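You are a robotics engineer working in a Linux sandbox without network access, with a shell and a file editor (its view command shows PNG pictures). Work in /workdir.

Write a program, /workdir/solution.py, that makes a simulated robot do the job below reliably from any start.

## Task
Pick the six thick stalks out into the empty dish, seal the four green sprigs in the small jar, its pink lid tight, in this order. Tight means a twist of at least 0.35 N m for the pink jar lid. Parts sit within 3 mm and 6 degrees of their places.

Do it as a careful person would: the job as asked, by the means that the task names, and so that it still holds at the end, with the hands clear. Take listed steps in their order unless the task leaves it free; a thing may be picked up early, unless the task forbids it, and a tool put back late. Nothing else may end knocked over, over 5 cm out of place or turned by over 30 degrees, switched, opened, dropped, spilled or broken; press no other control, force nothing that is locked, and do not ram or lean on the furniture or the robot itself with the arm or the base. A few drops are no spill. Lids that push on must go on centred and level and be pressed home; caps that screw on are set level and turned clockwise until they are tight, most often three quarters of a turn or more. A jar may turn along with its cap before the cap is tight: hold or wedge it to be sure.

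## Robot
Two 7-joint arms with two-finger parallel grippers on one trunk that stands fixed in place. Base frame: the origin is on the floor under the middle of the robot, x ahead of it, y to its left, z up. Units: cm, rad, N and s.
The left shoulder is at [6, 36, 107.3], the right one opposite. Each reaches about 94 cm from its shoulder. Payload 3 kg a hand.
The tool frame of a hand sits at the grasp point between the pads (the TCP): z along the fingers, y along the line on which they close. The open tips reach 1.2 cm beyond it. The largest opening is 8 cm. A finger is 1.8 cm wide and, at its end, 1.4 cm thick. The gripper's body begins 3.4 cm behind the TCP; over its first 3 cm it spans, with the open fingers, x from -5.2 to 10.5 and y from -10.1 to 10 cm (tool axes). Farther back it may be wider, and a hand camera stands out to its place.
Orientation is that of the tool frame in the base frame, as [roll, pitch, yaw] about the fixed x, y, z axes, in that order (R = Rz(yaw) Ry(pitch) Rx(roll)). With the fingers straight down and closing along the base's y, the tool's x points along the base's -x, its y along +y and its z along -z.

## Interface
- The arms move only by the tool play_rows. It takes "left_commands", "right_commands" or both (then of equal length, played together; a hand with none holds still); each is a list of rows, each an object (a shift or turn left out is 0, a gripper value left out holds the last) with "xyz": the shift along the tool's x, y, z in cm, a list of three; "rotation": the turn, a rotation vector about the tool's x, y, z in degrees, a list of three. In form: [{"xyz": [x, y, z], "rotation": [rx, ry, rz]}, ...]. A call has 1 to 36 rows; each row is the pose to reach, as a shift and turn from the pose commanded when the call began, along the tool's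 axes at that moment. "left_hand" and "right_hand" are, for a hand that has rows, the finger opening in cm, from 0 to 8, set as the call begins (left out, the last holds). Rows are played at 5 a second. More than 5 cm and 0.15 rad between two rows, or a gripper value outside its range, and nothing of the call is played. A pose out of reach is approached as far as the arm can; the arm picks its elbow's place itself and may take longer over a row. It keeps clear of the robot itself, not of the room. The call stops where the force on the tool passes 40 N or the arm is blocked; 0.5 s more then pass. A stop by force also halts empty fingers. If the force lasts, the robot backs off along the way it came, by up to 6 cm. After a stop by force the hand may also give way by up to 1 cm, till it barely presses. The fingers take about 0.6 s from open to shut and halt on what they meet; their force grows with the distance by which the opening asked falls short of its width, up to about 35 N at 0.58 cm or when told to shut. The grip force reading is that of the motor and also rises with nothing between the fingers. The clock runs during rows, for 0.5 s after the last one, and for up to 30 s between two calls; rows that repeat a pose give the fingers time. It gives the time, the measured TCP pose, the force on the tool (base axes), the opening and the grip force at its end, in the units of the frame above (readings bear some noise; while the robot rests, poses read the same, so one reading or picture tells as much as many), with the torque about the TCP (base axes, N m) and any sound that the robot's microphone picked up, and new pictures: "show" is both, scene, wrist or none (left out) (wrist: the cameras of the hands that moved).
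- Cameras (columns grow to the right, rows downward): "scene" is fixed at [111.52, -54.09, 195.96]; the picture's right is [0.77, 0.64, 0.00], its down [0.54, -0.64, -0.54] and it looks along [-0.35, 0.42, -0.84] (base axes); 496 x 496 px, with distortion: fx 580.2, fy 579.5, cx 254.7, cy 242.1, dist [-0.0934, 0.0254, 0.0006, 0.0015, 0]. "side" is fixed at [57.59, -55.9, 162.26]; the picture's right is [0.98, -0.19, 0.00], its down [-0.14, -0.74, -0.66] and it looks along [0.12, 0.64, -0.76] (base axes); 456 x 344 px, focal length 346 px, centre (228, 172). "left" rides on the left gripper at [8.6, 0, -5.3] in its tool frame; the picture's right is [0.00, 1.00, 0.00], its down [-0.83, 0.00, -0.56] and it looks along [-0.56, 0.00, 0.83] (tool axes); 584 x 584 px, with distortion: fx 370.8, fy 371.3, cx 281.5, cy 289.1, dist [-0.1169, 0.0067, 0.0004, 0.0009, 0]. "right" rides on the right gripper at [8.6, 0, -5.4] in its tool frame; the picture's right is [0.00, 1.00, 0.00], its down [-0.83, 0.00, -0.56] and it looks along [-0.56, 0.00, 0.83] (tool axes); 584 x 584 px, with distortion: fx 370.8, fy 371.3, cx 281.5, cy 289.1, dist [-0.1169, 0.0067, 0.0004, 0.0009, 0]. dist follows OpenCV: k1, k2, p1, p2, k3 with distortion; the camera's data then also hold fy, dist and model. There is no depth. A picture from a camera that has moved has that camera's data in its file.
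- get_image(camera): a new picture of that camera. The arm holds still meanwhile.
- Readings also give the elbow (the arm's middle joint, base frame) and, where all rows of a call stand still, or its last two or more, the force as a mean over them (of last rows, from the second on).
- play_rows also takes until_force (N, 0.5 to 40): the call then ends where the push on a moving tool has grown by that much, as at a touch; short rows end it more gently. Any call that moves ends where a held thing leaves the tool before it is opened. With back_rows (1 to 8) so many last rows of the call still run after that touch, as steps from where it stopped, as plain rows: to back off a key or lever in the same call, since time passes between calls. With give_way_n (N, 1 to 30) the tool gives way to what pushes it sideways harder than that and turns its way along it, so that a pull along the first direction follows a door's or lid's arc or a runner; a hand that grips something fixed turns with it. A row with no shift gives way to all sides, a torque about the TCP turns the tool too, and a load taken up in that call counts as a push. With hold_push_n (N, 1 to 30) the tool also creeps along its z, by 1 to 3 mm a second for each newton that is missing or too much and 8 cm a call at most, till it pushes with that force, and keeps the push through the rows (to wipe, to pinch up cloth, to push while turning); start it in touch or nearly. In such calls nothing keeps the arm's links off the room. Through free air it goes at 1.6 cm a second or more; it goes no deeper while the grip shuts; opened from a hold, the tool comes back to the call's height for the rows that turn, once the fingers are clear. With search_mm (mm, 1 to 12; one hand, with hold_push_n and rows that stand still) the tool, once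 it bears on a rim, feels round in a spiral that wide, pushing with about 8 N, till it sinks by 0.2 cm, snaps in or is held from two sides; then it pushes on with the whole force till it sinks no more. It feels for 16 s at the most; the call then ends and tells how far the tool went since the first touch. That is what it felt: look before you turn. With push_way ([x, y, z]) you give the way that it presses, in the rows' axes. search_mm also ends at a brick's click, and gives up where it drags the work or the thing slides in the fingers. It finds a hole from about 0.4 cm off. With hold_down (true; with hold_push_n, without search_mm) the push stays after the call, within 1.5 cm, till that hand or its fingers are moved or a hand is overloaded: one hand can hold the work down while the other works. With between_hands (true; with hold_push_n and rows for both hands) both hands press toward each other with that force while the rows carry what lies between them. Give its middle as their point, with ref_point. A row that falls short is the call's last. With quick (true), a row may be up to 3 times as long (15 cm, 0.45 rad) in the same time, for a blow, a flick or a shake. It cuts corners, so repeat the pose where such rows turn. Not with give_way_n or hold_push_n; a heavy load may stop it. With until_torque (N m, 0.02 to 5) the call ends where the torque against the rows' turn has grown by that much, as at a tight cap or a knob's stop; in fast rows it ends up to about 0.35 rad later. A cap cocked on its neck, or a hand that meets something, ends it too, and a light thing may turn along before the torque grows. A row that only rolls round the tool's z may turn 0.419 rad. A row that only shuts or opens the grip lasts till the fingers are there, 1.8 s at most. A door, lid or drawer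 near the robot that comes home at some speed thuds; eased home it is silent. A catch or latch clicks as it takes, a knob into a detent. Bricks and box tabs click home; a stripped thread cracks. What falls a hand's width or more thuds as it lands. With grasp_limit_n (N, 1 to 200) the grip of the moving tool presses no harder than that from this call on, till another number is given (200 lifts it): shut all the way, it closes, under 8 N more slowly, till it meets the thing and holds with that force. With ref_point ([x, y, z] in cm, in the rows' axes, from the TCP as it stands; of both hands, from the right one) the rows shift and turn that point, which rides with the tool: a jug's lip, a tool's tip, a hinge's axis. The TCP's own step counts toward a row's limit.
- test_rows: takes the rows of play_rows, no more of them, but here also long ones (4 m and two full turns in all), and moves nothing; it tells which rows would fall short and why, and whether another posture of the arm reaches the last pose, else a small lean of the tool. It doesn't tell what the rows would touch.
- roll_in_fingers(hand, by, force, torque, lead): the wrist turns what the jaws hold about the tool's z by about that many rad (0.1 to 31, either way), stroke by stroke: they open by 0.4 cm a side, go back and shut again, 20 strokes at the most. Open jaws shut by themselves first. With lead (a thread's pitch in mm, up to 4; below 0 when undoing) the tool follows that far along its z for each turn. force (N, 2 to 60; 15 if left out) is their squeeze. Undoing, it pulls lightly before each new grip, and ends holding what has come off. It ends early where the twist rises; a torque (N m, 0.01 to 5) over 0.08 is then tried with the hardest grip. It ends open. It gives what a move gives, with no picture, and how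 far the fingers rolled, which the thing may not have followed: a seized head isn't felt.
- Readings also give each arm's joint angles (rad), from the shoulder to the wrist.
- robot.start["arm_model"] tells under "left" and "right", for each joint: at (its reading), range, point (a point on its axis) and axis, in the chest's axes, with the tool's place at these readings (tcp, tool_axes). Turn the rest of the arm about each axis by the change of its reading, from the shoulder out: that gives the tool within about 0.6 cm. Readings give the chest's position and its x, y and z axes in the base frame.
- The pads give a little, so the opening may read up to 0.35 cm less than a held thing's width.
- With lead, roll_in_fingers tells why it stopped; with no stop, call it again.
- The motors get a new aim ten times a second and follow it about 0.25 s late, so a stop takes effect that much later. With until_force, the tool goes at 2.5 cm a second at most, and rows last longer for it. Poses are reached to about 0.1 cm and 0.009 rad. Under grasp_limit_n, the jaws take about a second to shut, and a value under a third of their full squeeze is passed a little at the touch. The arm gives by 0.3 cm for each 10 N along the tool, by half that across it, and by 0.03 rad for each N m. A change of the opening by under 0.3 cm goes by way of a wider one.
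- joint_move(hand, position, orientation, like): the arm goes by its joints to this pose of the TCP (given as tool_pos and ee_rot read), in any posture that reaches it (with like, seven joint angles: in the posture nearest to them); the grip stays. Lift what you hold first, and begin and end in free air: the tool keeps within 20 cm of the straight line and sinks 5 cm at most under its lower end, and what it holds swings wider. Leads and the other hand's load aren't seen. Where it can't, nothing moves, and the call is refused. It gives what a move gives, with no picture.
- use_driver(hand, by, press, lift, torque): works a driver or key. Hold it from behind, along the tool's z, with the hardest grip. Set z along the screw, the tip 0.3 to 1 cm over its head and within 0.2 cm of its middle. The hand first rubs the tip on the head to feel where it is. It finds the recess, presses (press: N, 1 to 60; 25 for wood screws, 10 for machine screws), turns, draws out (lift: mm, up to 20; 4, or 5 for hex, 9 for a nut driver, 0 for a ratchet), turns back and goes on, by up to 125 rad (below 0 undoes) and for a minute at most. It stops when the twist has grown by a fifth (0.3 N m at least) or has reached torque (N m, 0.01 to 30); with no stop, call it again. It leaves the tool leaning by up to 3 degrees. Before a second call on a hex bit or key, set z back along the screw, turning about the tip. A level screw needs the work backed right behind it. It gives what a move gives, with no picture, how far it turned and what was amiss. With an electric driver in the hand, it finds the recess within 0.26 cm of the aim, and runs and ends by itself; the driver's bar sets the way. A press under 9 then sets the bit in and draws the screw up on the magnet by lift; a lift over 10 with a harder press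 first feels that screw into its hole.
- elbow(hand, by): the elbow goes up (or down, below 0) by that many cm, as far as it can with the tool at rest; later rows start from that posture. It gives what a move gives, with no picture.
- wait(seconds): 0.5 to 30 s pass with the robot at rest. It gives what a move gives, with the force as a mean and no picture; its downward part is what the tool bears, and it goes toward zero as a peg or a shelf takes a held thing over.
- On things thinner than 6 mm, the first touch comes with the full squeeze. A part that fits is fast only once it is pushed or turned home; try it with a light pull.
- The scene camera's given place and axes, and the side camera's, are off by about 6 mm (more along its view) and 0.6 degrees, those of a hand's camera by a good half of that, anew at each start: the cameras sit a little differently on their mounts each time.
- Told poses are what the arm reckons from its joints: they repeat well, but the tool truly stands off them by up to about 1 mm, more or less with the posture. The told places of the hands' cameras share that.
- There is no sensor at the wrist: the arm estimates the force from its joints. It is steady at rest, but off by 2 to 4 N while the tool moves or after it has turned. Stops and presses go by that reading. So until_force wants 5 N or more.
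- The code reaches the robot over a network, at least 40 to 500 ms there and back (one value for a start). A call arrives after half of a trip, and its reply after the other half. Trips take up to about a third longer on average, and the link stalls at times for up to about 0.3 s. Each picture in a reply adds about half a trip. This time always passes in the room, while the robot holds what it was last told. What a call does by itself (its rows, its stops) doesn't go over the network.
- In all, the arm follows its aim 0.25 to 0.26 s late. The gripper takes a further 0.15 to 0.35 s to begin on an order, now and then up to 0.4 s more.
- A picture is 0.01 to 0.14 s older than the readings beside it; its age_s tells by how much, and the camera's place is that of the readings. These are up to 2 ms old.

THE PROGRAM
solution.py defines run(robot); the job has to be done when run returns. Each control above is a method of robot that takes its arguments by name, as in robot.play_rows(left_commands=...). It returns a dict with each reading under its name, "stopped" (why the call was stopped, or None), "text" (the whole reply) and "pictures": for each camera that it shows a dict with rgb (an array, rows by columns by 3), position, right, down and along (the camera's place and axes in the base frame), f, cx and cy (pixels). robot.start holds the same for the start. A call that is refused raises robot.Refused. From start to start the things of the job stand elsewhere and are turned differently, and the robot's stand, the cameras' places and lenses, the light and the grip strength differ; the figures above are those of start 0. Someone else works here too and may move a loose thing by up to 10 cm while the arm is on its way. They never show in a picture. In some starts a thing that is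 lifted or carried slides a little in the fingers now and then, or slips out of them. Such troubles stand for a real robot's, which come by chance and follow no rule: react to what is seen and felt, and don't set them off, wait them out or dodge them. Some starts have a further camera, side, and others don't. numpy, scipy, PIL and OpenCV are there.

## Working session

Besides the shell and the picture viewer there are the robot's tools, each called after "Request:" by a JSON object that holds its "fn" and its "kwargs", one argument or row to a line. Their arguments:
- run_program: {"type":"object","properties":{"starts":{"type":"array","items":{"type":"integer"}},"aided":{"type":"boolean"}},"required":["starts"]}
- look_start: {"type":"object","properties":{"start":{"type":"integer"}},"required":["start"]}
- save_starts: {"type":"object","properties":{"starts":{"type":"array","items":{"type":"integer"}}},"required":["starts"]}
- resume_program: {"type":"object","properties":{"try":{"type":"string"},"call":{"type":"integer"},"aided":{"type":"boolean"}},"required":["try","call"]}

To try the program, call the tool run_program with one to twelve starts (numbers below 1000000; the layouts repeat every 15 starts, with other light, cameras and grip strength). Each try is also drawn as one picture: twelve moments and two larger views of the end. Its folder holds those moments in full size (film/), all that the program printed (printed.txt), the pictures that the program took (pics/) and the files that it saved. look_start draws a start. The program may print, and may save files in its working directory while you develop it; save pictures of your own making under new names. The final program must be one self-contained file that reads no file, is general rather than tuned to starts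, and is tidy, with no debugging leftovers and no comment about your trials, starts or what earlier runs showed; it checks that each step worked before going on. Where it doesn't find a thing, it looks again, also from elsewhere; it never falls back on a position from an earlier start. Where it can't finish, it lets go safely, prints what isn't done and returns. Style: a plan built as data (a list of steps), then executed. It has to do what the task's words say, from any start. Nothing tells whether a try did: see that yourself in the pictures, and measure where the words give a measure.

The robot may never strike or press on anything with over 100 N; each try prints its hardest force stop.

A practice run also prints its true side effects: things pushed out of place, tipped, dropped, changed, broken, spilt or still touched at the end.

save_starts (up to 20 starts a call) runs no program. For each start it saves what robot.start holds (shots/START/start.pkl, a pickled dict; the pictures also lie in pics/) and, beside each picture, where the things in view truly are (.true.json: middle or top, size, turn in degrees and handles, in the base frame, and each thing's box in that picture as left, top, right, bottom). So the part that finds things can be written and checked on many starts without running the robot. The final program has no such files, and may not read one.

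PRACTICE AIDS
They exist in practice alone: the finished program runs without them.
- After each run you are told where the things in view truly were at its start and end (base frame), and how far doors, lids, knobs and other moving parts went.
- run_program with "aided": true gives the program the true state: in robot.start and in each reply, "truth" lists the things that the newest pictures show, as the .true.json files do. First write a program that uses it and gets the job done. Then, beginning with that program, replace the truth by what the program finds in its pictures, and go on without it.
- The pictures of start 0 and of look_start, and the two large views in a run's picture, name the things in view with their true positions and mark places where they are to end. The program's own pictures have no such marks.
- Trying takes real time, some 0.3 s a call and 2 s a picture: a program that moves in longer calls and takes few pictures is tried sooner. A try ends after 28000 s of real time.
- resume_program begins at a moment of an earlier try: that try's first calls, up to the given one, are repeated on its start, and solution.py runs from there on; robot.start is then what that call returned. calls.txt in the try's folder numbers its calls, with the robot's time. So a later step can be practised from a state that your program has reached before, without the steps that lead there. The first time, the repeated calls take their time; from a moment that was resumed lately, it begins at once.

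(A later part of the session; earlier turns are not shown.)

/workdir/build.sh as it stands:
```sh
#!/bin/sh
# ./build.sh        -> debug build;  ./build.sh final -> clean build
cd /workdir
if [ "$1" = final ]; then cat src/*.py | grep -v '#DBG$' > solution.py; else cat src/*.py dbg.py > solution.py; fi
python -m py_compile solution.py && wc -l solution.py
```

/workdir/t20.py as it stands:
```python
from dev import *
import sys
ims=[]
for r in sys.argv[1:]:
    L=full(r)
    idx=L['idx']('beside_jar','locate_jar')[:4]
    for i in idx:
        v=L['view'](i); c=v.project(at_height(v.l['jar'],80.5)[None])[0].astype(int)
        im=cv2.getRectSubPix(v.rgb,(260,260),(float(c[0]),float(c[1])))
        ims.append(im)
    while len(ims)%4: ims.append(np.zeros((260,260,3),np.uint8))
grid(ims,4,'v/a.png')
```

```bash
cd /workdir; tail -n +9 runs/033_start120/log.txt | cut -c1-170; echo; tail -n +8 runs/034_start124/log.txt | cut -c1-170
```

```text
1138 UNTANGLE [-2.621, -0.468, 1.799, 1.676, 0.466, 1.375, -0.305] [-0.415, 0.387, -0.201, 1.682, 0.086, 1.077, -0.056] None False
1156 search [81.   1.6] 0 st0.57@81.0,1.9(-0.1,0.10,-1) st0.15@80.3,4.2(2.2,0.78,14) st0.12@80.4,0.3(-1.7,0.77,-15) st0.08@80.2,1.7(-0.3,0.91,14) st0.08@80.4,7.0(none)
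1156 PIECE st0.57@81.0,1.9(-0.1,0.10,-1)
1168    tray [72.55  6.11] 1.07 0.78
1168   sight st0.53@80.9,2.0(0.0,0.16,-1)
1168   plan l sh-2.4/0.0 sk-60 lean[-6.  5.] w5.6 cinf
1168 slide tray [-3.2  -0.06] 0.04
1183 scrape 2.99 [-1.   -0.02] 1.04
1204 drag [-4.   -0.07] 0 1.04 0.05
1221   sight st0.71@74.4,1.9(-0.0,-0.10,1)
1221   plan r sh-0.8/0.0 sk0 lean[0. 0.] w1.6 c1.3
1244   sight st0.73@74.3,2.1(0.2,-0.04,1)
1252   touch 0.09
1256   width 0.60 litter 0.26
1269    tray [69.7  5.9] 2.02 0.73
1269   lay [69.3   8.45 78.18] [0. 0.] 0.68
Done.

 443 PIECE st0.77@59.6,-5.7(0.1,0.09,1)
 453    tray [69.99  6.  ] 0.41 0.81
 453   sight st0.77@59.7,-5.7(0.1,0.03,1)
 453   plan r sh-2.4/0.0 sk-15 lean[0. 0.] w2.1 c0.6
 465   sight st0.81@59.7,-5.7(0.1,0.03,0)
 472   touch 0.10
 477   width 0.53 litter 0.00
 484   leaves 0.00
 488    dish [ 68.89 -22.18] 79.15 0.87
 488   lay [ 64.12 -23.71  78.04] [0. 0.] 0.18
Done.
```

```bash
cd /workdir && ./build.sh && python -c "import solution" && cp -r src src_035
```

```text
1921 solution.py
```

Request:
{"fn": "run_program", "kwargs": {
  "starts": [135,136,137,138,139,140,141,142,143,144,145,146],
  "aided": true
}}

```text
start 135: the program ran to its end; ended at 1624 s after 599 calls; force stops 0; side effects: none; picture: runs/035_start135/film.png
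truly, at the start (base frame, cm): empty steel dish middle [75.3, -23.3, 77.5], turned -89.0 degrees; thick stalk middle [74.1, 11.9, 76.6], turned 74.0 degrees; thick stalk middle [78.0, -12.1, 76.3], turned 4.0 degrees; thick stalk middle [76.3, 1.7, 76.6], turned -40.0 degrees; thick stalk middle [67.3, -1.8, 76.6], turned -82.0 degrees; thick stalk middle [59.1, 4.5, 76.3], turned 91.0 degrees; thick stalk middle [67.5, 13.2, 76.6], turned -54.0 degrees; sample jar middle [78.9, 33.8, 80.4], turned 0.0 degrees; green sprig middle [74.6, 26.0, 76.9], turned 98.0 degrees; green sprig middle [69.2, 40.3, 76.9], turned 121.0 degrees; green sprig middle [84.8, -9.1, 76.9], turned 97.0 degrees; green sprig middle [60.6, -12.0, 76.9], turned -14.0 degrees; pink jar lid middle [64.7, 29.5, 76.8], turned -74.0 degrees; picking tray middle [72.5, 6.0, 78.2], turned 0.0 degrees; batch card middle [93.5, -25.0, 76.1], turned -87.0 degrees
truly, at the end (base frame, cm): empty steel dish middle [75.3, -23.2, 77.5], turned -88.0 degrees; thick stalk middle [79.6, -23.1, 76.6], turned 92.0 degrees; thick stalk middle [73.2, -23.3, 76.6], turned 93.0 degrees; thick stalk middle [68.6, -23.8, 76.6], turned -89.0 degrees; thick stalk middle [77.4, -23.2, 76.6], turned -88.0 degrees; thick stalk middle [70.9, -23.3, 76.6], turned 95.0 degrees; thick stalk middle [75.4, -23.2, 76.6], turned -88.0 degrees; sample jar middle [79.4, 33.9, 80.4], turned -13.0 degrees; green sprig middle [78.5, 35.1, 77.3], turned -144.0 degrees; green sprig middle [79.2, 33.9, 78.7], turned 60.0 degrees; green sprig middle [80.0, 32.6, 79.8], turned 23.0 degrees; green sprig middle [80.6, 33.5, 77.3], turned 83.0 degrees; pink jar lid middle [79.4, 33.9, 84.3], turned -86.0 degrees; teapot lid middle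 [86.1, -58.3, 101.4], turned -80.0 degrees; teapot middle [86.0, -58.0, 95.7], turned -80.0 degrees; teacup middle [81.0, -78.0, 94.1], turned -110.0 degrees
 651 SETBACK the load slipped out of the fingers
Done. | real 3177s cpu 129s pics 156

start 136: the program ran to its end; ended at 1308 s after 523 calls; force stops 0; side effects: none; picture: runs/035_start136/film.png
truly, at the start (base frame, cm): empty steel dish middle [66.7, -24.1, 77.5], turned -104.0 degrees; thick stalk middle [63.9, -0.2, 76.6], turned 159.0 degrees; thick stalk middle [54.6, 3.2, 76.3], turned -101.0 degrees; thick stalk middle [73.4, 15.1, 76.6], turned -108.0 degrees; thick stalk middle [69.5, -11.2, 76.3], turned -177.0 degrees; thick stalk middle [81.3, 35.8, 76.3], turned 138.0 degrees; thick stalk middle [74.4, 26.4, 76.3], turned -169.0 degrees; sample jar middle [72.7, 32.8, 80.4], turned 94.0 degrees; green sprig middle [62.5, 40.4, 76.9], turned 93.0 degrees; green sprig middle [82.3, 16.5, 76.9], turned -46.0 degrees; green sprig middle [56.8, 24.0, 76.9], turned -26.0 degrees; green sprig middle [67.5, 39.8, 76.9], turned 27.0 degrees; pink jar lid middle [64.1, 30.8, 76.8], turned -92.0 degrees; picking tray middle [67.5, 6.0, 78.2], turned 0.0 degrees
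truly, at the end (base frame, cm): empty steel dish middle [66.7, -24.1, 77.5], turned -104.0 degrees; thick stalk middle [70.8, -25.4, 76.6], turned -104.0 degrees; thick stalk middle [68.5, -24.5, 76.6], turned -102.0 degrees; thick stalk middle [59.7, -22.4, 76.6], turned -105.0 degrees; thick stalk middle [62.4, -22.9, 76.6], turned -104.0 degrees; thick stalk middle [66.1, -22.7, 76.6], turned 75.0 degrees; thick stalk middle [66.5, -24.0, 76.6], turned 75.0 degrees; sample jar middle [72.6, 32.9, 80.4], turned 84.0 degrees; green sprig middle [71.7, 31.8, 77.6], turned -57.0 degrees; green sprig middle [72.9, 33.4, 79.0], turned 29.0 degrees; green sprig middle [74.0, 32.5, 77.4], turned -106.0 degrees; green sprig middle [72.4, 34.3, 77.3], turned 12.0 degrees; pink jar lid middle [72.6, 32.9, 84.3], turned -114.0 degrees; teapot lid middle [81.1, -58.3, 101.4], turned -80.0 degrees; teapot middle [81.0, -58.0, 95.7], turned -80.0 degrees; teacup middle [76.0, -78.0, 94.1], turned -110.0 degrees
truly, parts that move: scale tare button slides from 0 (shut) to 2 (open) mm: -0 at the start, -0 to -0 on the way, -0 at the end; scale power button slides from 0 (shut) to 2 (open) mm: -0 at the start, -0 to -0 on the way, -0 at the end
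Done. | real 2582s cpu 100s pics 142

start 137: the program ran to its end; ended at 1662 s after 658 calls; force stops 0; side effects: none; picture: runs/035_start137/film.png
truly, at the start (base frame, cm): empty steel dish middle [72.4, 21.7, 77.5], turned -42.0 degrees; thick stalk middle [59.8, 41.0, 76.6], turned -65.0 degrees; thick stalk middle [51.0, 26.1, 76.3], turned 139.0 degrees; thick stalk middle [70.1, 36.7, 76.3], turned -128.0 degrees; thick stalk middle [42.8, 44.1, 76.6], turned -46.0 degrees; thick stalk middle [41.0, 71.2, 76.3], turned 145.0 degrees; thick stalk middle [33.3, 44.0, 76.3], turned 136.0 degrees; sample jar middle [39.8, 63.8, 80.4], turned -50.0 degrees; green sprig middle [32.9, 71.1, 76.9], turned -38.0 degrees; green sprig middle [39.5, 51.3, 77.2], turned -167.0 degrees; green sprig middle [43.2, 33.7, 76.9], turned 24.0 degrees; green sprig middle [52.7, 55.5, 77.2], turned 131.0 degrees; pink jar lid middle [31.0, 57.1, 76.8], turned -50.0 degrees; picking tray middle [51.6, 46.1, 78.2], turned 45.0 degrees
truly, at the end (base frame, cm): empty steel dish middle [72.4, 21.7, 77.5], turned -42.0 degrees; thick stalk middle [69.6, 18.4, 76.6], turned -41.0 degrees; thick stalk middle [72.5, 21.6, 76.6], turned 138.0 degrees; thick stalk middle [75.8, 25.4, 76.6], turned -43.0 degrees; thick stalk middle [68.1, 17.0, 76.6], turned -42.0 degrees; thick stalk middle [73.8, 23.3, 76.6], turned 139.0 degrees; thick stalk middle [70.9, 20.0, 76.6], turned 138.0 degrees; sample jar middle [40.0, 64.0, 80.4], turned -59.0 degrees; green sprig middle [39.7, 65.4, 77.6], turned 10.0 degrees; green sprig middle [40.9, 64.3, 79.2], turned 33.0 degrees; green sprig middle [41.2, 63.7, 77.4], turned 42.0 degrees; green sprig middle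 [38.7, 63.2, 77.9], turned -106.0 degrees; pink jar lid middle [40.0, 64.0, 84.3], turned -59.0 degrees; ikat cloth middle [56.1, 121.2, 109.9], its own corners [[14.1, 163.8, 77.0], [100.4, 76.8, 76.8], [101.6, 76.1, 142.2], [5.9, 171.8, 142.2]], 3% lying open; scale tare button middle [48.5, 95.9, 77.7], slid to -0.0 (shut 0.0, open 0.2); scale power button middle [50.0, 97.4, 77.7], slid to -0.0 (shut 0.0, open 0.2)
truly, parts that move: syrup pump slides from 0 (shut) to 13 (open) mm: -0 at the start, -0 to -0 on the way, -0 at the end; scale tare button slides from 0 (shut) to 2 (open) mm: -0 at the start, -0 to -0 on the way, -0 at the end; scale power button slides from 0 (shut) to 2 (open) mm: -0 at the start, -0 to -0 on the way, -0 at the end
1206 SETBACK there is no room for the hand at a sprig
1274 SETBACK there is no room for the hand at a sprig
1339 SETBACK no sprig lies there
Done. | real 3393s cpu 141s pics 203

start 138: the program ran to its end; ended at 1325 s after 547 calls; force stops 0; side effects: none; picture: runs/035_start138/film.png
truly, at the start (base frame, cm): empty steel dish middle [62.0, -18.4, 77.5], turned 2.0 degrees; thick stalk middle [74.6, 11.6, 76.6], turned 108.0 degrees; thick stalk middle [73.2, 20.4, 76.6], turned 113.0 degrees; thick stalk middle [64.5, 0.4, 76.6], turned 167.0 degrees; thick stalk middle [54.5, 5.3, 76.3], turned -87.0 degrees; thick stalk middle [55.0, 43.9, 76.3], turned 37.0 degrees; thick stalk middle [63.5, 11.1, 76.6], turned -126.0 degrees; sample jar middle [76.4, 37.4, 80.4], turned -4.0 degrees; green sprig middle [82.9, 21.3, 76.9], turned -131.0 degrees; green sprig middle [61.3, 47.4, 76.9], turned 130.0 degrees; green sprig middle [69.3, 31.0, 76.9], turned -68.0 degrees; green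 sprig middle [53.6, 15.2, 76.9], turned -110.0 degrees; pink jar lid middle [62.7, 34.7, 76.8], turned -89.0 degrees; picking tray middle [67.5, 11.0, 78.2], turned 0.0 degrees
truly, at the end (base frame, cm): empty steel dish middle [62.0, -18.4, 77.5], turned 2.0 degrees; thick stalk middle [61.8, -12.0, 76.6], turned -178.0 degrees; thick stalk middle [61.9, -18.5, 76.6], turned 3.0 degrees; thick stalk middle [61.9, -16.3, 76.6], turned -178.0 degrees; thick stalk middle [62.1, -22.8, 76.6], turned -178.0 degrees; thick stalk middle [61.9, -14.6, 76.6], turned -1.0 degrees; thick stalk middle [62.0, -20.5, 76.6], turned -178.0 degrees; sample jar middle [76.5, 37.4, 80.4], turned -23.0 degrees; green sprig middle [77.0, 38.6, 78.9], turned -165.0 degrees; green sprig middle [75.9, 36.2, 78.2], turned 62.0 degrees; green sprig middle [75.4, 38.3, 77.3], turned -122.0 degrees; green sprig middle [77.9, 36.9, 77.3], turned -110.0 degrees; pink jar lid middle [76.5, 37.4, 84.3], turned -100.0 degrees; teapot lid middle [81.1, -53.3, 101.4], turned -80.0 degrees; teapot middle [81.0, -53.0, 95.7], turned -80.0 degrees; teacup middle [76.0, -73.0, 94.1], turned -110.0 degrees
truly, parts that move: scale tare button slides from 0 (shut) to 2 (open) mm: -0 at the start, -0 to -0 on the way, -0 at the end
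Done. | real 2714s cpu 82s pics 148

start 139: the program ran to its end; ended at 1270 s after 516 calls; force stops 0; side effects: none; picture: runs/035_start139/film.png
truly, at the start (base frame, cm): empty steel dish middle [68.8, -22.2, 77.5], turned -101.0 degrees; thick stalk middle [54.3, 5.5, 76.3], turned 75.0 degrees; thick stalk middle [69.7, 6.1, 76.6], turned -80.0 degrees; thick stalk middle [73.3, -3.4, 76.6], turned -81.0 degrees; thick stalk middle [68.8, 15.6, 76.6], turned -97.0 degrees; thick stalk middle [76.0, 37.3, 76.3], turned -17.0 degrees; thick stalk middle [56.5, 26.1, 76.3], turned 75.0 degrees; sample jar middle [73.4, 30.4, 80.4], turned -77.0 degrees; green sprig middle [74.7, 13.4, 77.2], turned 67.0 degrees; green sprig middle [82.1, 6.4, 76.9], turned 169.0 degrees; green sprig middle [82.7, 15.1, 76.9], turned -53.0 degrees; green sprig middle [65.6, -2.9, 77.2], turned 95.0 degrees; pink jar lid middle [65.1, 28.5, 76.8], turned -77.0 degrees; small screw lid middle [86.0, 26.0, 76.7], turned -90.0 degrees; picking tray middle [67.5, 6.0, 78.2], turned 0.0 degrees
truly, at the end (base frame, cm): empty steel dish middle [68.8, -22.2, 77.5], turned -101.0 degrees; thick stalk middle [68.7, -22.3, 76.6], turned 79.0 degrees; thick stalk middle [63.5, -21.2, 76.6], turned -102.0 degrees; thick stalk middle [73.0, -23.5, 76.6], turned -101.0 degrees; thick stalk middle [71.2, -22.6, 76.6], turned -101.0 degrees; thick stalk middle [65.1, -21.5, 76.6], turned -102.0 degrees; thick stalk middle [67.7, -20.9, 76.6], turned 78.0 degrees; sample jar middle [73.3, 30.5, 80.4], turned -98.0 degrees; green sprig middle [74.9, 30.6, 77.9], turned -89.0 degrees; green sprig middle [73.8, 29.2, 79.6], turned 166.0 degrees; green sprig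 middle [73.0, 31.9, 77.7], turned -172.0 degrees; green sprig middle [72.4, 29.8, 77.3], turned 165.0 degrees; pink jar lid middle [73.3, 30.5, 84.3], turned -93.0 degrees; teapot lid middle [81.0, -58.3, 101.4], turned -80.0 degrees; teapot middle [81.0, -58.0, 95.7], turned -80.0 degrees; teacup middle [76.0, -78.0, 94.1], turned -110.0 degrees
Done. | real 2547s cpu 85s pics 143

start 140: the program ran to its end; ended at 1273 s after 485 calls; force stops 0; side effects: none; picture: runs/035_start140/film.png
truly, at the start (base frame, cm): empty steel dish middle [69.0, -22.3, 77.5], turned 97.0 degrees; thick stalk middle [79.4, 28.3, 76.3], turned -100.0 degrees; thick stalk middle [65.1, 26.2, 76.3], turned -161.0 degrees; thick stalk middle [71.0, -3.0, 76.6], turned 40.0 degrees; thick stalk middle [62.6, 0.9, 76.6], turned -107.0 degrees; thick stalk middle [70.5, 3.2, 76.6], turned 18.0 degrees; thick stalk middle [54.6, 12.8, 76.3], turned -107.0 degrees; sample jar middle [81.6, 37.7, 80.4], turned -6.0 degrees; green sprig middle [71.9, 26.4, 76.9], turned -142.0 degrees; green sprig middle [83.9, 13.1, 76.9], turned 171.0 degrees; green sprig middle [58.2, 26.7, 76.9], turned 69.0 degrees; green sprig middle [82.8, 1.7, 76.9], turned 94.0 degrees; pink jar lid middle [64.2, 33.9, 76.8], turned -97.0 degrees; picking tray middle [67.5, 6.0, 78.2], turned 0.0 degrees; small screw lid middle [86.0, 26.0, 76.7], turned -90.0 degrees
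truly, at the end (base frame, cm): empty steel dish middle [69.1, -22.3, 77.5], turned 97.0 degrees; thick stalk middle [64.2, -21.3, 76.6], turned 51.0 degrees; thick stalk middle [71.4, -21.1, 76.6], turned -41.0 degrees; thick stalk middle [67.3, -24.8, 76.6], turned 30.0 degrees; thick stalk middle [69.6, -25.6, 76.6], turned -151.0 degrees; thick stalk middle [75.7, -21.4, 76.6], turned 97.0 degrees; thick stalk middle [65.1, -22.0, 76.6], turned -129.0 degrees; sample jar middle [82.3, 37.6, 80.4], turned -14.0 degrees; green sprig middle [83.1, 38.7, 77.4], turned 129.0 degrees; green sprig middle [81.1, 37.9, 77.8], turned 166.0 degrees; green sprig middle [82.3, 36.2, 77.4], turned 12.0 degrees; green sprig middle [83.6, 37.5, 79.1], turned 106.0 degrees; pink jar lid middle [82.3, 37.6, 84.3], turned -105.0 degrees; teapot lid middle [81.0, -58.3, 101.4], turned -80.0 degrees; teapot middle [81.0, -58.0, 95.7], turned -80.0 degrees; teacup middle [76.0, -78.0, 94.1], turned -110.0 degrees
truly, parts that move: scale tare button slides from 0 (shut) to 2 (open) mm: -0 at the start, -0 to -0 on the way, -0 at the end
 437 SETBACK no stalk lies there
Done. | real 2447s cpu 73s pics 132

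start 141: the program ran to its end; ended at 1341 s after 499 calls; force stops 0; side effects: none; picture: runs/035_start141/film.png
truly, at the start (base frame, cm): empty steel dish middle [69.5, -22.3, 77.5], turned -79.0 degrees; thick stalk middle [62.1, 16.8, 76.6], turned -33.0 degrees; thick stalk middle [69.6, -0.8, 76.6], turned 1.0 degrees; thick stalk middle [83.3, 11.7, 76.3], turned 53.0 degrees; thick stalk middle [72.4, -4.6, 76.6], turned 163.0 degrees; thick stalk middle [78.4, 30.2, 76.3], turned -116.0 degrees; thick stalk middle [57.1, 24.8, 76.3], turned -161.0 degrees; sample jar middle [74.7, 40.9, 80.4], turned 95.0 degrees; green sprig middle [53.8, 5.4, 76.9], turned 106.0 degrees; green sprig middle [61.0, 39.1, 76.9], turned -126.0 degrees; green sprig middle [53.7, 13.2, 76.9], turned 102.0 degrees; green sprig middle [81.4, 2.6, 76.9], turned 96.0 degrees; pink jar lid middle [63.0, 30.9, 76.8], turned -87.0 degrees; batch card middle [88.5, -25.0, 76.1], turned -87.0 degrees; picking tray middle [67.5, 6.0, 78.2], turned 0.0 degrees; teapot middle [81.0, -58.0, 95.7], turned -80.0 degrees
truly, at the end (base frame, cm): empty steel dish middle [69.5, -22.3, 77.5], turned -79.0 degrees; thick stalk middle [75.7, -21.1, 76.6], turned -79.0 degrees; thick stalk middle [74.7, -21.3, 76.6], turned 101.0 degrees; thick stalk middle [63.6, -23.6, 76.6], turned -80.0 degrees; thick stalk middle [69.6, -23.8, 76.6], turned 146.0 degrees; thick stalk middle [69.9, -20.7, 76.6], turned 146.0 degrees; thick stalk middle [65.4, -23.4, 76.6], turned 102.0 degrees; sample jar middle [74.3, 40.3, 80.4], turned 85.0 degrees; green sprig middle [73.2, 41.2, 77.7], turned -131.0 degrees; green sprig middle [75.7, 40.6, 77.4], turned 102.0 degrees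; green sprig middle [74.6, 39.7, 79.1], turned 92.0 degrees; pink jar lid middle [74.3, 40.3, 84.3], turned -97.0 degrees; teapot lid middle [81.0, -58.3, 101.4], turned -80.0 degrees; teapot middle [81.0, -58.0, 95.7], turned -80.0 degrees; teacup middle [76.0, -78.0, 94.1], turned -110.0 degrees; kettle switch middle [100.3, -60.8, 94.8], turned to 0.0 degrees (shut 0.0, open 14.0)
truly, parts that move: kettle switch turns from 0 (shut) to 14 (open) degrees: 0 at the start, 0 to 0 on the way, 0 at the end
 299 SETBACK the load slipped out of the fingers
Done. | real 2679s cpu 87s pics 136

start 142: the program ran to its end; ended at 2266 s after 772 calls; force stops 0; side effects: none; picture: runs/035_start142/film.png
truly, at the start (base frame, cm): empty steel dish middle [69.0, -26.6, 77.5], turned -91.0 degrees; thick stalk middle [63.4, -2.7, 76.6], turned -98.0 degrees; thick stalk middle [75.7, -14.8, 76.3], turned -161.0 degrees; thick stalk middle [81.9, 16.9, 76.3], turned 150.0 degrees; thick stalk middle [82.8, 1.2, 76.3], turned -72.0 degrees; thick stalk middle [66.2, 41.2, 76.3], turned -61.0 degrees; thick stalk middle [60.3, 3.0, 76.6], turned 97.0 degrees; sample jar middle [74.6, 29.7, 80.4], turned 154.0 degrees; green sprig middle [59.0, 31.0, 76.9], turned -115.0 degrees; green sprig middle [55.0, 9.3, 76.9], turned -100.0 degrees; green sprig middle [58.3, 23.7, 76.9], turned 14.0 degrees; green sprig middle [70.2, 6.7, 77.2], turned -16.0 degrees; pink jar lid middle [66.3, 27.6, 76.8], turned -83.0 degrees; picking tray middle [67.5, 6.0, 78.2], turned 0.0 degrees
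truly, at the end (base frame, cm): empty steel dish middle [68.8, -26.8, 77.5], turned -90.0 degrees; thick stalk middle [73.7, -27.0, 76.6], turned -90.0 degrees; thick stalk middle [66.3, -26.9, 76.6], turned -89.0 degrees; thick stalk middle [71.2, -26.7, 76.6], turned 90.0 degrees; thick stalk middle [83.3, 1.1, 76.3], turned -79.0 degrees; thick stalk middle [64.1, -26.1, 76.6], turned -90.0 degrees; thick stalk middle [68.7, -27.0, 76.6], turned 90.0 degrees; sample jar middle [74.6, 29.7, 80.4], turned 154.0 degrees; green sprig middle [59.0, 31.0, 76.9], turned -115.0 degrees; green sprig middle [68.9, -1.1, 77.2], turned -89.0 degrees; green sprig middle [58.3, 23.7, 76.9], turned 14.0 degrees; green sprig middle [71.4, 5.9, 77.2], turned -17.0 degrees; pink jar lid middle [66.3, 27.6, 76.8], turned -83.0 degrees; picking tray middle [68.8, 5.3, 78.2], turned 0.0 degrees; tea scoop middle [94.5, 0.0, 77.7], turned -8.0 degrees; tongs middle [96.6, -8.4, 77.5], turned 2.0 degrees
 149 SETBACK no stalk lies there
 606 SETBACK there is no room for the hand at a stalk
 851 SETBACK there is no room for the hand at a stalk
 883 SETBACK there is no room for the hand at a stalk
1033 SETBACK there is no room for the hand at a stalk
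1109 SETBACK the fingers did not close on a stalk alone
1469 SETBACK no stalk lies there
1560 SETBACK no stalk lies there
Not done: pick the six stalks into the dish; look into the empty jar; put the four sprigs into the jar; slide the tray and the dish back; set the lid on the jar; run the lid down its thread; tighten the lid; check the closed jar; take the hands away. | real 4761s cpu 322s pics 277

start 143: the program ran to its end; ended at 1602 s after 594 calls; force stops 0; side effects: none; picture: runs/035_start143/film.png
truly, at the start (base frame, cm): empty steel dish middle [65.3, -24.3, 77.5], turned -90.0 degrees; thick stalk middle [80.3, -5.4, 76.3], turned -102.0 degrees; thick stalk middle [65.7, 4.2, 76.6], turned -34.0 degrees; thick stalk middle [74.9, 1.8, 76.6], turned 96.0 degrees; thick stalk middle [61.9, -2.4, 76.6], turned -81.0 degrees; thick stalk middle [61.6, 12.0, 76.6], turned 41.0 degrees; thick stalk middle [67.8, -2.8, 76.6], turned 108.0 degrees; sample jar middle [62.8, 44.1, 80.4], turned -142.0 degrees; green sprig middle [77.2, 27.0, 76.9], turned 143.0 degrees; green sprig middle [71.1, 41.5, 76.9], turned 30.0 degrees; green sprig middle [67.2, 26.5, 76.9], turned -118.0 degrees; green sprig middle [57.0, 25.4, 76.9], turned -54.0 degrees; pink jar lid middle [65.2, 34.8, 76.8], turned -78.0 degrees; picking tray middle [66.9, 5.4, 78.2], turned 1.0 degrees
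truly, at the end (base frame, cm): empty steel dish middle [65.3, -24.3, 77.5], turned -90.0 degrees; thick stalk middle [57.4, -24.2, 76.6], turned -88.0 degrees; thick stalk middle [63.1, -24.3, 76.6], turned -91.0 degrees; thick stalk middle [66.5, -24.2, 76.6], turned 89.0 degrees; thick stalk middle [71.9, -24.3, 76.6], turned 90.0 degrees; thick stalk middle [69.5, -24.6, 76.6], turned 90.0 degrees; thick stalk middle [60.9, -24.3, 76.6], turned 90.0 degrees; sample jar middle [62.8, 43.3, 80.4], turned -164.0 degrees; green sprig middle [63.8, 44.3, 78.7], turned 111.0 degrees; green sprig middle [62.2, 42.2, 79.0], turned -64.0 degrees; green sprig middle [63.5, 42.3, 77.3], turned -120.0 degrees; green sprig middle [61.7, 44.3, 77.4], turned 44.0 degrees; pink jar lid middle [62.8, 43.3, 84.3], turned -88.0 degrees; teapot lid middle [81.0, -58.3, 101.4], turned -80.0 degrees; teapot middle [81.0, -58.0, 95.7], turned -80.0 degrees; teacup middle [76.0, -78.0, 94.1], turned -110.0 degrees
 312 SETBACK the load slipped out of the fingers
 585 SETBACK no stalk lies there
 905 SETBACK no stalk lies there
 964 SETBACK no stalk lies there
1127 SETBACK no sprig lies there
Done. | real 3141s cpu 113s pics 174

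start 144: the program ran to its end; ended at 1278 s after 490 calls; force stops 0; side effects: none; picture: runs/035_start144/film.png
truly, at the start (base frame, cm): empty steel dish middle [69.7, -23.9, 77.5], turned -89.0 degrees; thick stalk middle [82.4, -4.8, 76.3], turned 64.0 degrees; thick stalk middle [62.2, 2.0, 76.6], turned 169.0 degrees; thick stalk middle [73.7, -0.9, 76.6], turned 84.0 degrees; thick stalk middle [53.9, -5.3, 76.3], turned -90.0 degrees; thick stalk middle [71.9, 14.3, 76.6], turned -52.0 degrees; thick stalk middle [63.5, -12.7, 76.3], turned 179.0 degrees; sample jar middle [66.3, 28.9, 80.4], turned 1.0 degrees; green sprig middle [56.7, 25.5, 76.9], turned -178.0 degrees; green sprig middle [76.7, 34.6, 76.9], turned 49.0 degrees; green sprig middle [53.6, 9.0, 76.9], turned 83.0 degrees; green sprig middle [82.1, 6.9, 76.9], turned -55.0 degrees; pink jar lid middle [58.5, 34.7, 76.8], turned -109.0 degrees; picking tray middle [67.5, 6.0, 78.2], turned 0.0 degrees
truly, at the end (base frame, cm): empty steel dish middle [69.8, -23.7, 77.5], turned -89.0 degrees; thick stalk middle [71.8, -23.5, 76.6], turned 91.0 degrees; thick stalk middle [74.2, -23.7, 76.6], turned -87.0 degrees; thick stalk middle [69.8, -23.9, 76.6], turned 92.0 degrees; thick stalk middle [65.4, -23.6, 76.6], turned -88.0 degrees; thick stalk middle [63.2, -23.9, 76.6], turned -90.0 degrees; thick stalk middle [67.6, -23.8, 76.6], turned -88.0 degrees; sample jar middle [66.2, 28.3, 80.4], turned -20.0 degrees; green sprig middle [67.2, 29.2, 78.9], turned 139.0 degrees; green sprig middle [66.7, 27.2, 77.3], turned 51.0 degrees; green sprig middle [65.9, 29.4, 77.4], turned 50.0 degrees; green sprig middle [65.2, 27.3, 78.8], turned 139.0 degrees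; pink jar lid middle [66.2, 28.3, 84.3], turned -121.0 degrees; teapot lid middle [81.0, -58.3, 101.4], turned -80.0 degrees; teapot middle [81.0, -58.0, 95.7], turned -80.0 degrees; teacup middle [76.0, -78.0, 94.1], turned -110.0 degrees
truly, parts that move: syrup pump slides from 0 (shut) to 13 (open) mm: -0 at the start, -0 to -0 on the way, -0 at the end; kettle switch turns from 0 (shut) to 14 (open) degrees: 0 at the start, 0 to 0 on the way, 0 at the end; scale tare button slides from 0 (shut) to 2 (open) mm: -0 at the start, -0 to -0 on the way, -0 at the end
Done. | real 2505s cpu 104s pics 133

start 145: the program ran to its end; ended at 1587 s after 559 calls; force stops 0; side effects: none; picture: runs/035_start145/film.png
truly, at the start (base frame, cm): empty steel dish middle [73.7, -14.6, 77.5], turned -114.0 degrees; thick stalk middle [77.5, 16.0, 76.6], turned -98.0 degrees; thick stalk middle [73.1, 18.9, 76.6], turned 82.0 degrees; thick stalk middle [86.4, 12.8, 76.3], turned -132.0 degrees; thick stalk middle [59.0, 7.0, 76.3], turned 84.0 degrees; thick stalk middle [64.8, 8.4, 76.6], turned -100.0 degrees; thick stalk middle [77.9, 38.4, 76.3], turned -26.0 degrees; sample jar middle [75.0, 46.9, 80.4], turned 70.0 degrees; green sprig middle [84.6, 43.0, 76.9], turned -160.0 degrees; green sprig middle [86.8, 28.0, 76.9], turned 57.0 degrees; green sprig middle [76.6, 22.8, 77.2], turned -95.0 degrees; green sprig middle [72.1, 7.7, 77.2], turned -90.0 degrees; pink jar lid middle [67.8, 40.3, 76.8], turned -71.0 degrees; picking tray middle [72.5, 16.0, 78.2], turned 0.0 degrees
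truly, at the end (base frame, cm): empty steel dish middle [73.7, -14.6, 77.5], turned -114.0 degrees; thick stalk middle [67.8, -12.0, 76.6], turned -114.0 degrees; thick stalk middle [71.9, -14.2, 76.6], turned 73.0 degrees; thick stalk middle [70.8, -12.8, 76.6], turned -121.0 degrees; thick stalk middle [69.5, -12.5, 76.6], turned 67.0 degrees; thick stalk middle [75.8, -16.1, 76.6], turned -111.0 degrees; thick stalk middle [72.7, -14.4, 76.6], turned -107.0 degrees; sample jar middle [75.1, 46.5, 80.4], turned 64.0 degrees; green sprig middle [74.5, 45.6, 79.2], turned 104.0 degrees; green sprig middle [75.9, 47.5, 77.9], turned 1.0 degrees; green sprig middle [75.6, 45.2, 77.4], turned 26.0 degrees; green sprig middle [73.7, 47.0, 77.4], turned 67.0 degrees; pink jar lid middle [75.1, 46.5, 84.3], turned -80.0 degrees; teapot lid middle [86.1, -48.3, 101.4], turned -80.0 degrees; teacup middle [81.0, -68.0, 94.1], turned -110.0 degrees; teapot middle [86.0, -48.0, 95.7], turned -80.0 degrees
truly, parts that move: scale power button slides from 0 (shut) to 2 (open) mm: -0 at the start, -0 to -0 on the way, -0 at the end
 360 SETBACK the load slipped out of the fingers
 648 SETBACK no stalk lies there
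Done. | real 3116s cpu 129s pics 164

start 146: the program ran to its end; ended at 1251 s after 507 calls; force stops 0; side effects: none; picture: runs/035_start146/film.png
truly, at the start (base frame, cm): empty steel dish middle [66.6, -26.7, 77.5], turned 85.0 degrees; thick stalk middle [82.8, 5.5, 76.3], turned 82.0 degrees; thick stalk middle [66.3, 4.8, 76.6], turned -35.0 degrees; thick stalk middle [73.1, -2.2, 76.6], turned -76.0 degrees; thick stalk middle [67.5, -13.1, 76.3], turned -180.0 degrees; thick stalk middle [74.8, 10.8, 76.6], turned 103.0 degrees; thick stalk middle [66.4, 14.9, 76.6], turned 53.0 degrees; sample jar middle [77.1, 30.1, 80.4], turned 103.0 degrees; green sprig middle [75.2, 37.4, 76.9], turned 110.0 degrees; green sprig middle [53.7, 3.6, 76.9], turned -179.0 degrees; green sprig middle [77.9, -12.7, 76.9], turned -29.0 degrees; green sprig middle [61.2, -0.5, 77.2], turned 159.0 degrees; pink jar lid middle [62.2, 33.3, 76.8], turned -97.0 degrees; picking tray middle [67.5, 6.0, 78.2], turned 0.0 degrees; small screw lid middle [86.0, 26.0, 76.7], turned -90.0 degrees
truly, at the end (base frame, cm): empty steel dish middle [66.6, -26.7, 77.5], turned 85.0 degrees; thick stalk middle [60.1, -26.0, 76.6], turned 87.0 degrees; thick stalk middle [64.5, -26.3, 76.6], turned -94.0 degrees; thick stalk middle [71.1, -27.0, 76.6], turned -97.0 degrees; thick stalk middle [61.9, -26.3, 76.6], turned -93.0 degrees; thick stalk middle [66.7, -26.9, 76.6], turned 84.0 degrees; thick stalk middle [68.8, -26.8, 76.6], turned 82.0 degrees; sample jar middle [78.2, 30.6, 80.4], turned 80.0 degrees; green sprig middle [77.4, 31.9, 77.4], turned -145.0 degrees; green sprig middle [79.4, 30.8, 77.8], turned 176.0 degrees; green sprig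 middle [77.8, 29.2, 77.4], turned -12.0 degrees; green sprig middle [77.4, 30.1, 79.2], turned 131.0 degrees; pink jar lid middle [78.2, 30.6, 84.3], turned -105.0 degrees; teapot lid middle [81.0, -58.3, 101.4], turned -80.0 degrees; teapot middle [81.0, -58.0, 95.7], turned -80.0 degrees; teacup middle [76.0, -78.0, 94.1], turned -110.0 degrees
Done. | real 2558s cpu 91s pics 141
```

```bash
cd /workdir; grep -n "PIECE\|jar change\|search\|width" runs/035_start141/log.txt | tail -16 | cut -c1-200; python t20.py 035_start141; echo; cat runs/035_start142/log.txt | grep -v "tray \[\|dish \[\|touch\|in dish\| lay \|leaves" | cut -c1-190 | head -120
```

```text
88: 665   width 0.53 litter 0.12
92: 698 PIECE 5 st1.00@64.2,14.9(0.0,-0.43,7)
97: 745   width 0.50 litter 0.01
104: 788 PIECE 0 sp0.90@53.8,5.4(-0.0,-0.01,-5)
115: 849   width 1.90 litter 0.00
118: 867   jar change 4.09 False
119: 867 PIECE 1 sp0.90@53.7,13.1(-0.1,0.04,-2)
124: 901   width 1.90 litter 0.00
127: 918   jar change 9.95 False
128: 918 PIECE 2 sp0.88@61.1,39.0(0.1,0.12,-2)
136: 970   width 1.90 litter 0.00
139: 985   jar change 5.97 False
140: 985 PIECE 3 sp0.88@81.3,2.5(-0.1,0.09,0)
151:1049   width 3.05 litter 0.00
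154:1067   jar change 6.73 False
155:1080 search [74.83 40.82] 0 

  30 first table 76.14 (array([67.6 ,  6.07]), np.float64(0.6845669425567965))
  91 survey 0 table 76.09 tray (array([67.49,  6.06]), np.float64(0.7810557367007982)) dish (array([ 69.02, -26.54]), np.float64(0.8426786245879664)) jar [74.67 29.73] 0.53
  91 lid [66.28 27.64] 0.63
  91 st0.98@82.7,1.2(-0.0,-0.07,0) st0.95@66.2,41.2(0.0,-0.03,-1) st0.92@82.2,16.8(-0.3,-0.10,-2) st0.91@75.6,-14.6(0.0,-0.18,0) st0.71@60.3,3.1(0.0,-0.04,2) st0.43@63.4,-2.2(-0.5,-0.06,0) s
  91 big jar [92.6  18.43] 0.44
  91 PIECE 0 st0.95@66.2,41.2(0.0,-0.03,-1)
 131 jar [74.67 29.61] 0.39 err [ 0.07 -0.09]
 139   sight st0.99@66.2,41.2(0.0,-0.03,-1)
 139   plan l sh0.0/0.0 sk0 lean[0. 0.] w1.6 c0.6
 149 SETBACK no stalk lies there
 165 search [66.18 41.18] 1 st0.97@74.6,45.7(-0.1,-0.09,-1)
 165 PIECE 0 st0.97@74.6,45.7(-0.1,-0.09,-1)
 168 jar [74.67 29.65] 0.38 err [ 0.07 -0.05]
 176   sight st0.99@74.6,45.7(-0.1,-0.03,-1)
 176   plan l sh0.0/0.0 sk0 lean[0. 0.] w1.6 c0.6
 185   sight st0.97@74.7,45.6(0.1,-0.03,-1)
 195   width 0.57 litter 0.02
 218 PIECE 1 st0.91@75.6,-14.6(0.0,-0.18,0)
 236   sight st0.93@75.6,-14.7(0.1,-0.12,0)
 236   plan r sh1.6/0.0 sk0 lean[0. 0.] w1.6 c0.4
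 247   sight st0.94@75.7,-14.8(0.0,0.00,0)
 258   width 0.57 litter 0.03
 278 PIECE 2 st0.71@60.4,3.1(0.1,-0.10,2)
 294   sight st0.63@60.5,2.9(-0.1,-0.24,5)
 294   plan r sh-2.4/0.0 sk0 lean[0. 2.] w1.1 c3.3
 294 remedy [0. 0.] [0. 0.] False [ 2.5  -0.01] 1.90
 322 drag [ 2.5  -0.01] 0 0.26 -0.01
 346   sight st0.81@62.7,3.0(0.1,0.02,-3)
 346   plan r sh-2.4/0.0 sk0 lean[0. 0.] w1.6 c0.5
 367   sight st0.88@62.7,3.1(0.2,-0.05,-3)
 378   width 0.61 litter 0.02
 408 PIECE 3 st0.98@82.7,1.2(-0.0,-0.07,0)
 426   sight st0.98@82.8,1.2(0.0,-0.01,-2)
 426   plan l sh-2.4/0.0 sk-60 lean[-6.  5.] w5.6 cinf
 426 remedy [-4.4  -0.01] [0. 0.] False [0. 0.] 5.31
 445   sight sp0.91@54.9,9.4(-0.1,-0.07,-1)
 445   plan l sh0.0/0.6 sk90 lean[-6.  0.] w4.2 c4.3
 445 remedy [4.4  0.01] [0. 0.] False [0. 0.] 1.74
 452 jar [74.63 29.61] 0.40 err [ 0.03 -0.09]
 461   sight st0.96@82.1,16.9(-0.2,-0.10,0)
 461   plan l sh0.0/0.0 sk0 lean[0. 0.] w1.6 c0.8
 471   sight st0.93@82.1,16.8(-0.3,0.01,-2)
 483   width 0.59 litter 0.02
 531   sight sp0.92@55.0,9.4(-0.1,-0.02,-2)
 531   plan l sh0.0/0.0 sk0 lean[0. 0.] w3.4 c0.2
 541   sight sp0.91@55.0,9.4(-0.1,-0.03,-5)
 556   width 1.89 litter 0.00
 606   sight st0.99@83.2,1.2(-0.1,-0.06,-1)
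 606   plan l sh-2.4/0.0 sk-60 lean[-6.  5.] w5.6 cinf
 606 SETBACK there is no room for the hand at a stalk
 628 search [82.73  1.19] 1 st0.99@83.2,1.2(-0.1,-0.09,0)
 628 PIECE 3 st1.00@64.4,4.2(-0.1,-0.10,-2)
 637   sight st0.98@64.2,4.2(-0.1,0.08,0)
 637   plan r sh1.6/0.0 sk0 lean[0. 0.] w1.6 c0.5
 656   sight st0.97@64.2,4.1(-0.2,0.02,0)
 667   width 0.61 litter 0.03
 695 PIECE 4 st0.43@64.8,-2.0(-0.5,-0.28,6)
 709   sight st0.57@64.8,-2.4(-0.2,-0.12,0)
 709   plan r sh0.8/0.0 sk0 lean[0. 0.] w1.6 c1.5
 719   sight st0.61@64.9,-2.4(-0.2,-0.06,0)
 731   width 0.53 litter 0.27
 759 PIECE 4 st1.00@64.4,5.2(0.9,0.22,0)
 776   sight st0.91@64.3,5.1(-0.0,-0.08,-2)
 776   plan r sh0.8/0.0 sk0 lean[ 6. -0.] w1.6 c0.4
 794   sight st0.89@64.4,5.2(-0.1,-0.02,0)
 806   width 0.53 litter 0.03
 834 PIECE 5 st0.99@83.2,1.2(-0.1,-0.09,0)
 851   sight st0.98@83.3,1.2(-0.1,-0.03,-1)
 851   plan l sh-2.4/0.0 sk-60 lean[-6.  5.] w5.6 cinf
 851 SETBACK there is no room for the hand at a stalk
 873 search [83.19  1.18] 1 st0.99@83.3,1.2(-0.1,-0.01,-1)
 873 PIECE 5 st0.99@83.3,1.2(-0.1,-0.01,-1)
 883   sight st0.98@83.3,1.2(-0.1,-0.01,-1)
 883   plan l sh-2.4/0.0 sk-60 lean[-6.  5.] w5.6 cinf
 883 SETBACK there is no room for the hand at a stalk
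 904 search [83.27  1.18] 1 st0.99@83.2,1.2(-0.1,-0.07,0)
 986 survey 1 table 76.09 tray (array([68.86,  6.35]), np.float64(0.7628174321687379)) dish (array([ 69.01, -26.57]), np.float64(0.8202048369823963)) jar [74.59 29.75] 0.56
 986 lid [66.3  27.71] 0.62
 986 st0.98@83.2,1.1(-0.1,-0.12,0) st0.11@68.5,13.4(none) st0.09@75.1,14.7(none) st0.07@75.6,15.2(none) sp0.89@58.2,23.7(-0.1,0.05,0) sp0.86@59.0,31.1(-0.1,-0.02,8) sp0.84@68.8,-0.1(-0.1,-0.
 986 big jar [92.56 18.54] 0.48
 986 PIECE 5 st0.98@83.2,1.1(-0.1,-0.12,0)
1033   sight st0.98@83.3,1.2(-0.1,-0.01,-2)
1033   plan l sh-2.4/0.0 sk-60 lean[-6.  5.] w5.6 cinf
1033 SETBACK there is no room for the hand at a stalk
1057 search [83.17  1.13] 1 st0.99@83.3,1.2(-0.1,-0.03,-1)
1057 PIECE 5 st0.11@68.5,13.3(none)
1062 jar [74.63 29.67] 0.39 err [ 0.03 -0.03]
1074   sight st0.13@67.1,13.9(none)
1074   plan r sh0.8/0.0 sk0 lean[6. 0.] w1.6 c1.1
1097   sight st0.11@67.2,13.7(none)
1109   width 0.25 litter 0.27
1109 SETBACK the fingers did not close on a stalk alone
1133 search [68.54 13.32] 0 st0.10@77.3,6.5(none) st0.06@64.4,15.6(none) st0.06@77.3,6.0(none)
1136 sweep [76.49 18.64 78.11] [61.29 18.65 78.11] 1.40
1158 sweep [61.29 18.65 78.11] [61.27 -5.95 78.11] 0.00
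1178 sweep [61.27 -5.95 78.11] [76.47 -5.96 78.11] 0.00
1202 sweep [76.47 -5.96 78.11] [76.49 18.64 78.11] inf
1219 sweep [ 76.55 -31.56  77.44] [ 76.69 -21.97  77.44] 0.00
1232 sweep [ 76.69 -21.97  77.44] [ 61.49 -21.75  77.44] 0.00
1241 sweep [ 61.49 -21.75  77.44] [ 61.35 -31.35  77.44] 0.00
1249 sweep [ 61.35 -31.35  77.44] [ 76.55 -31.56  77.44] 0.00
1356 survey 2 table 76.09 tray (array([65.56,  6.07]), np.float64(0.776465789628584)) dish (array([ 65.6 , -26.79]), np.float64(0.8327971751325487)) jar [74.66 29.74] 0.50
1356 lid [66.28 27.74] 0.56
1356 st0.95@83.2,1.2(-0.1,-0.08,0) st0.07@61.1,15.4(none) sp0.89@58.2,23.7(-0.0,0.05,-5) sp0.88@59.0,31.1(-0.1,-0.07,2) sp0.83@65.6,-0.4(-0.0,0.00,-2) sp0.68@68.1,6.7(0.1,0.18,-9)
1356 big jar [92.59 18.44] 0.48
1356 PIECE 5 st0.07@61.1,15.4(none)
1436 jar [74.62 29.66] 0.40 err [ 0.02 -0.04]
1448   sight st0.09@64.3,15.5(none)
1448   plan r sh1.6/0.0 sk0 lean[-6.  0.] w1.6 c1.4
1469 SETBACK no stalk lies there
1491 search [64.31 15.4 ] 0 st0.16@64.3,15.5(none)
1491 PIECE 5 st0.16@64.3,15.5(none)
1495 jar [74.62 29.78] 0.28 err [0.02 0.08]
1507   sight st0.11@64.3,15.5(none)
1507   plan r sh1.6/0.0 sk0 lean[-6.  0.] w1.6 c1.4
1507 remedy [0. 0.] [0. 0.] False [ 1.77 -1.76] 1.99
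1535 drag [ 1.77 -1.76] 0 0.01 -0.58
1560 SETBACK no stalk lies there
1572 search [64.31 15.48] 0 st0.10@63.4,7.8(-1.7,-1.26,14) st0.08@60.4,11.2(none) st0.08@60.3,11.8(none) st0.06@60.2,9.8(none)
1572 PIECE 5 st0.10@63.4,7.8(-1.7,-1.26,14)Traceback (most recent call last):
  File "/workdir/t20.py", line 12, in <module>
    grid(ims,4,'v/a.png')
    ~~~~^^^^^^^^^^^^^^^^^
  File "/workdir/lib_dev.py", line 11, in grid
    h=max(i.shape[0] for i in ims); w=max(i.shape[1] for i in ims)
ValueError: max() iterable argument is empty
```

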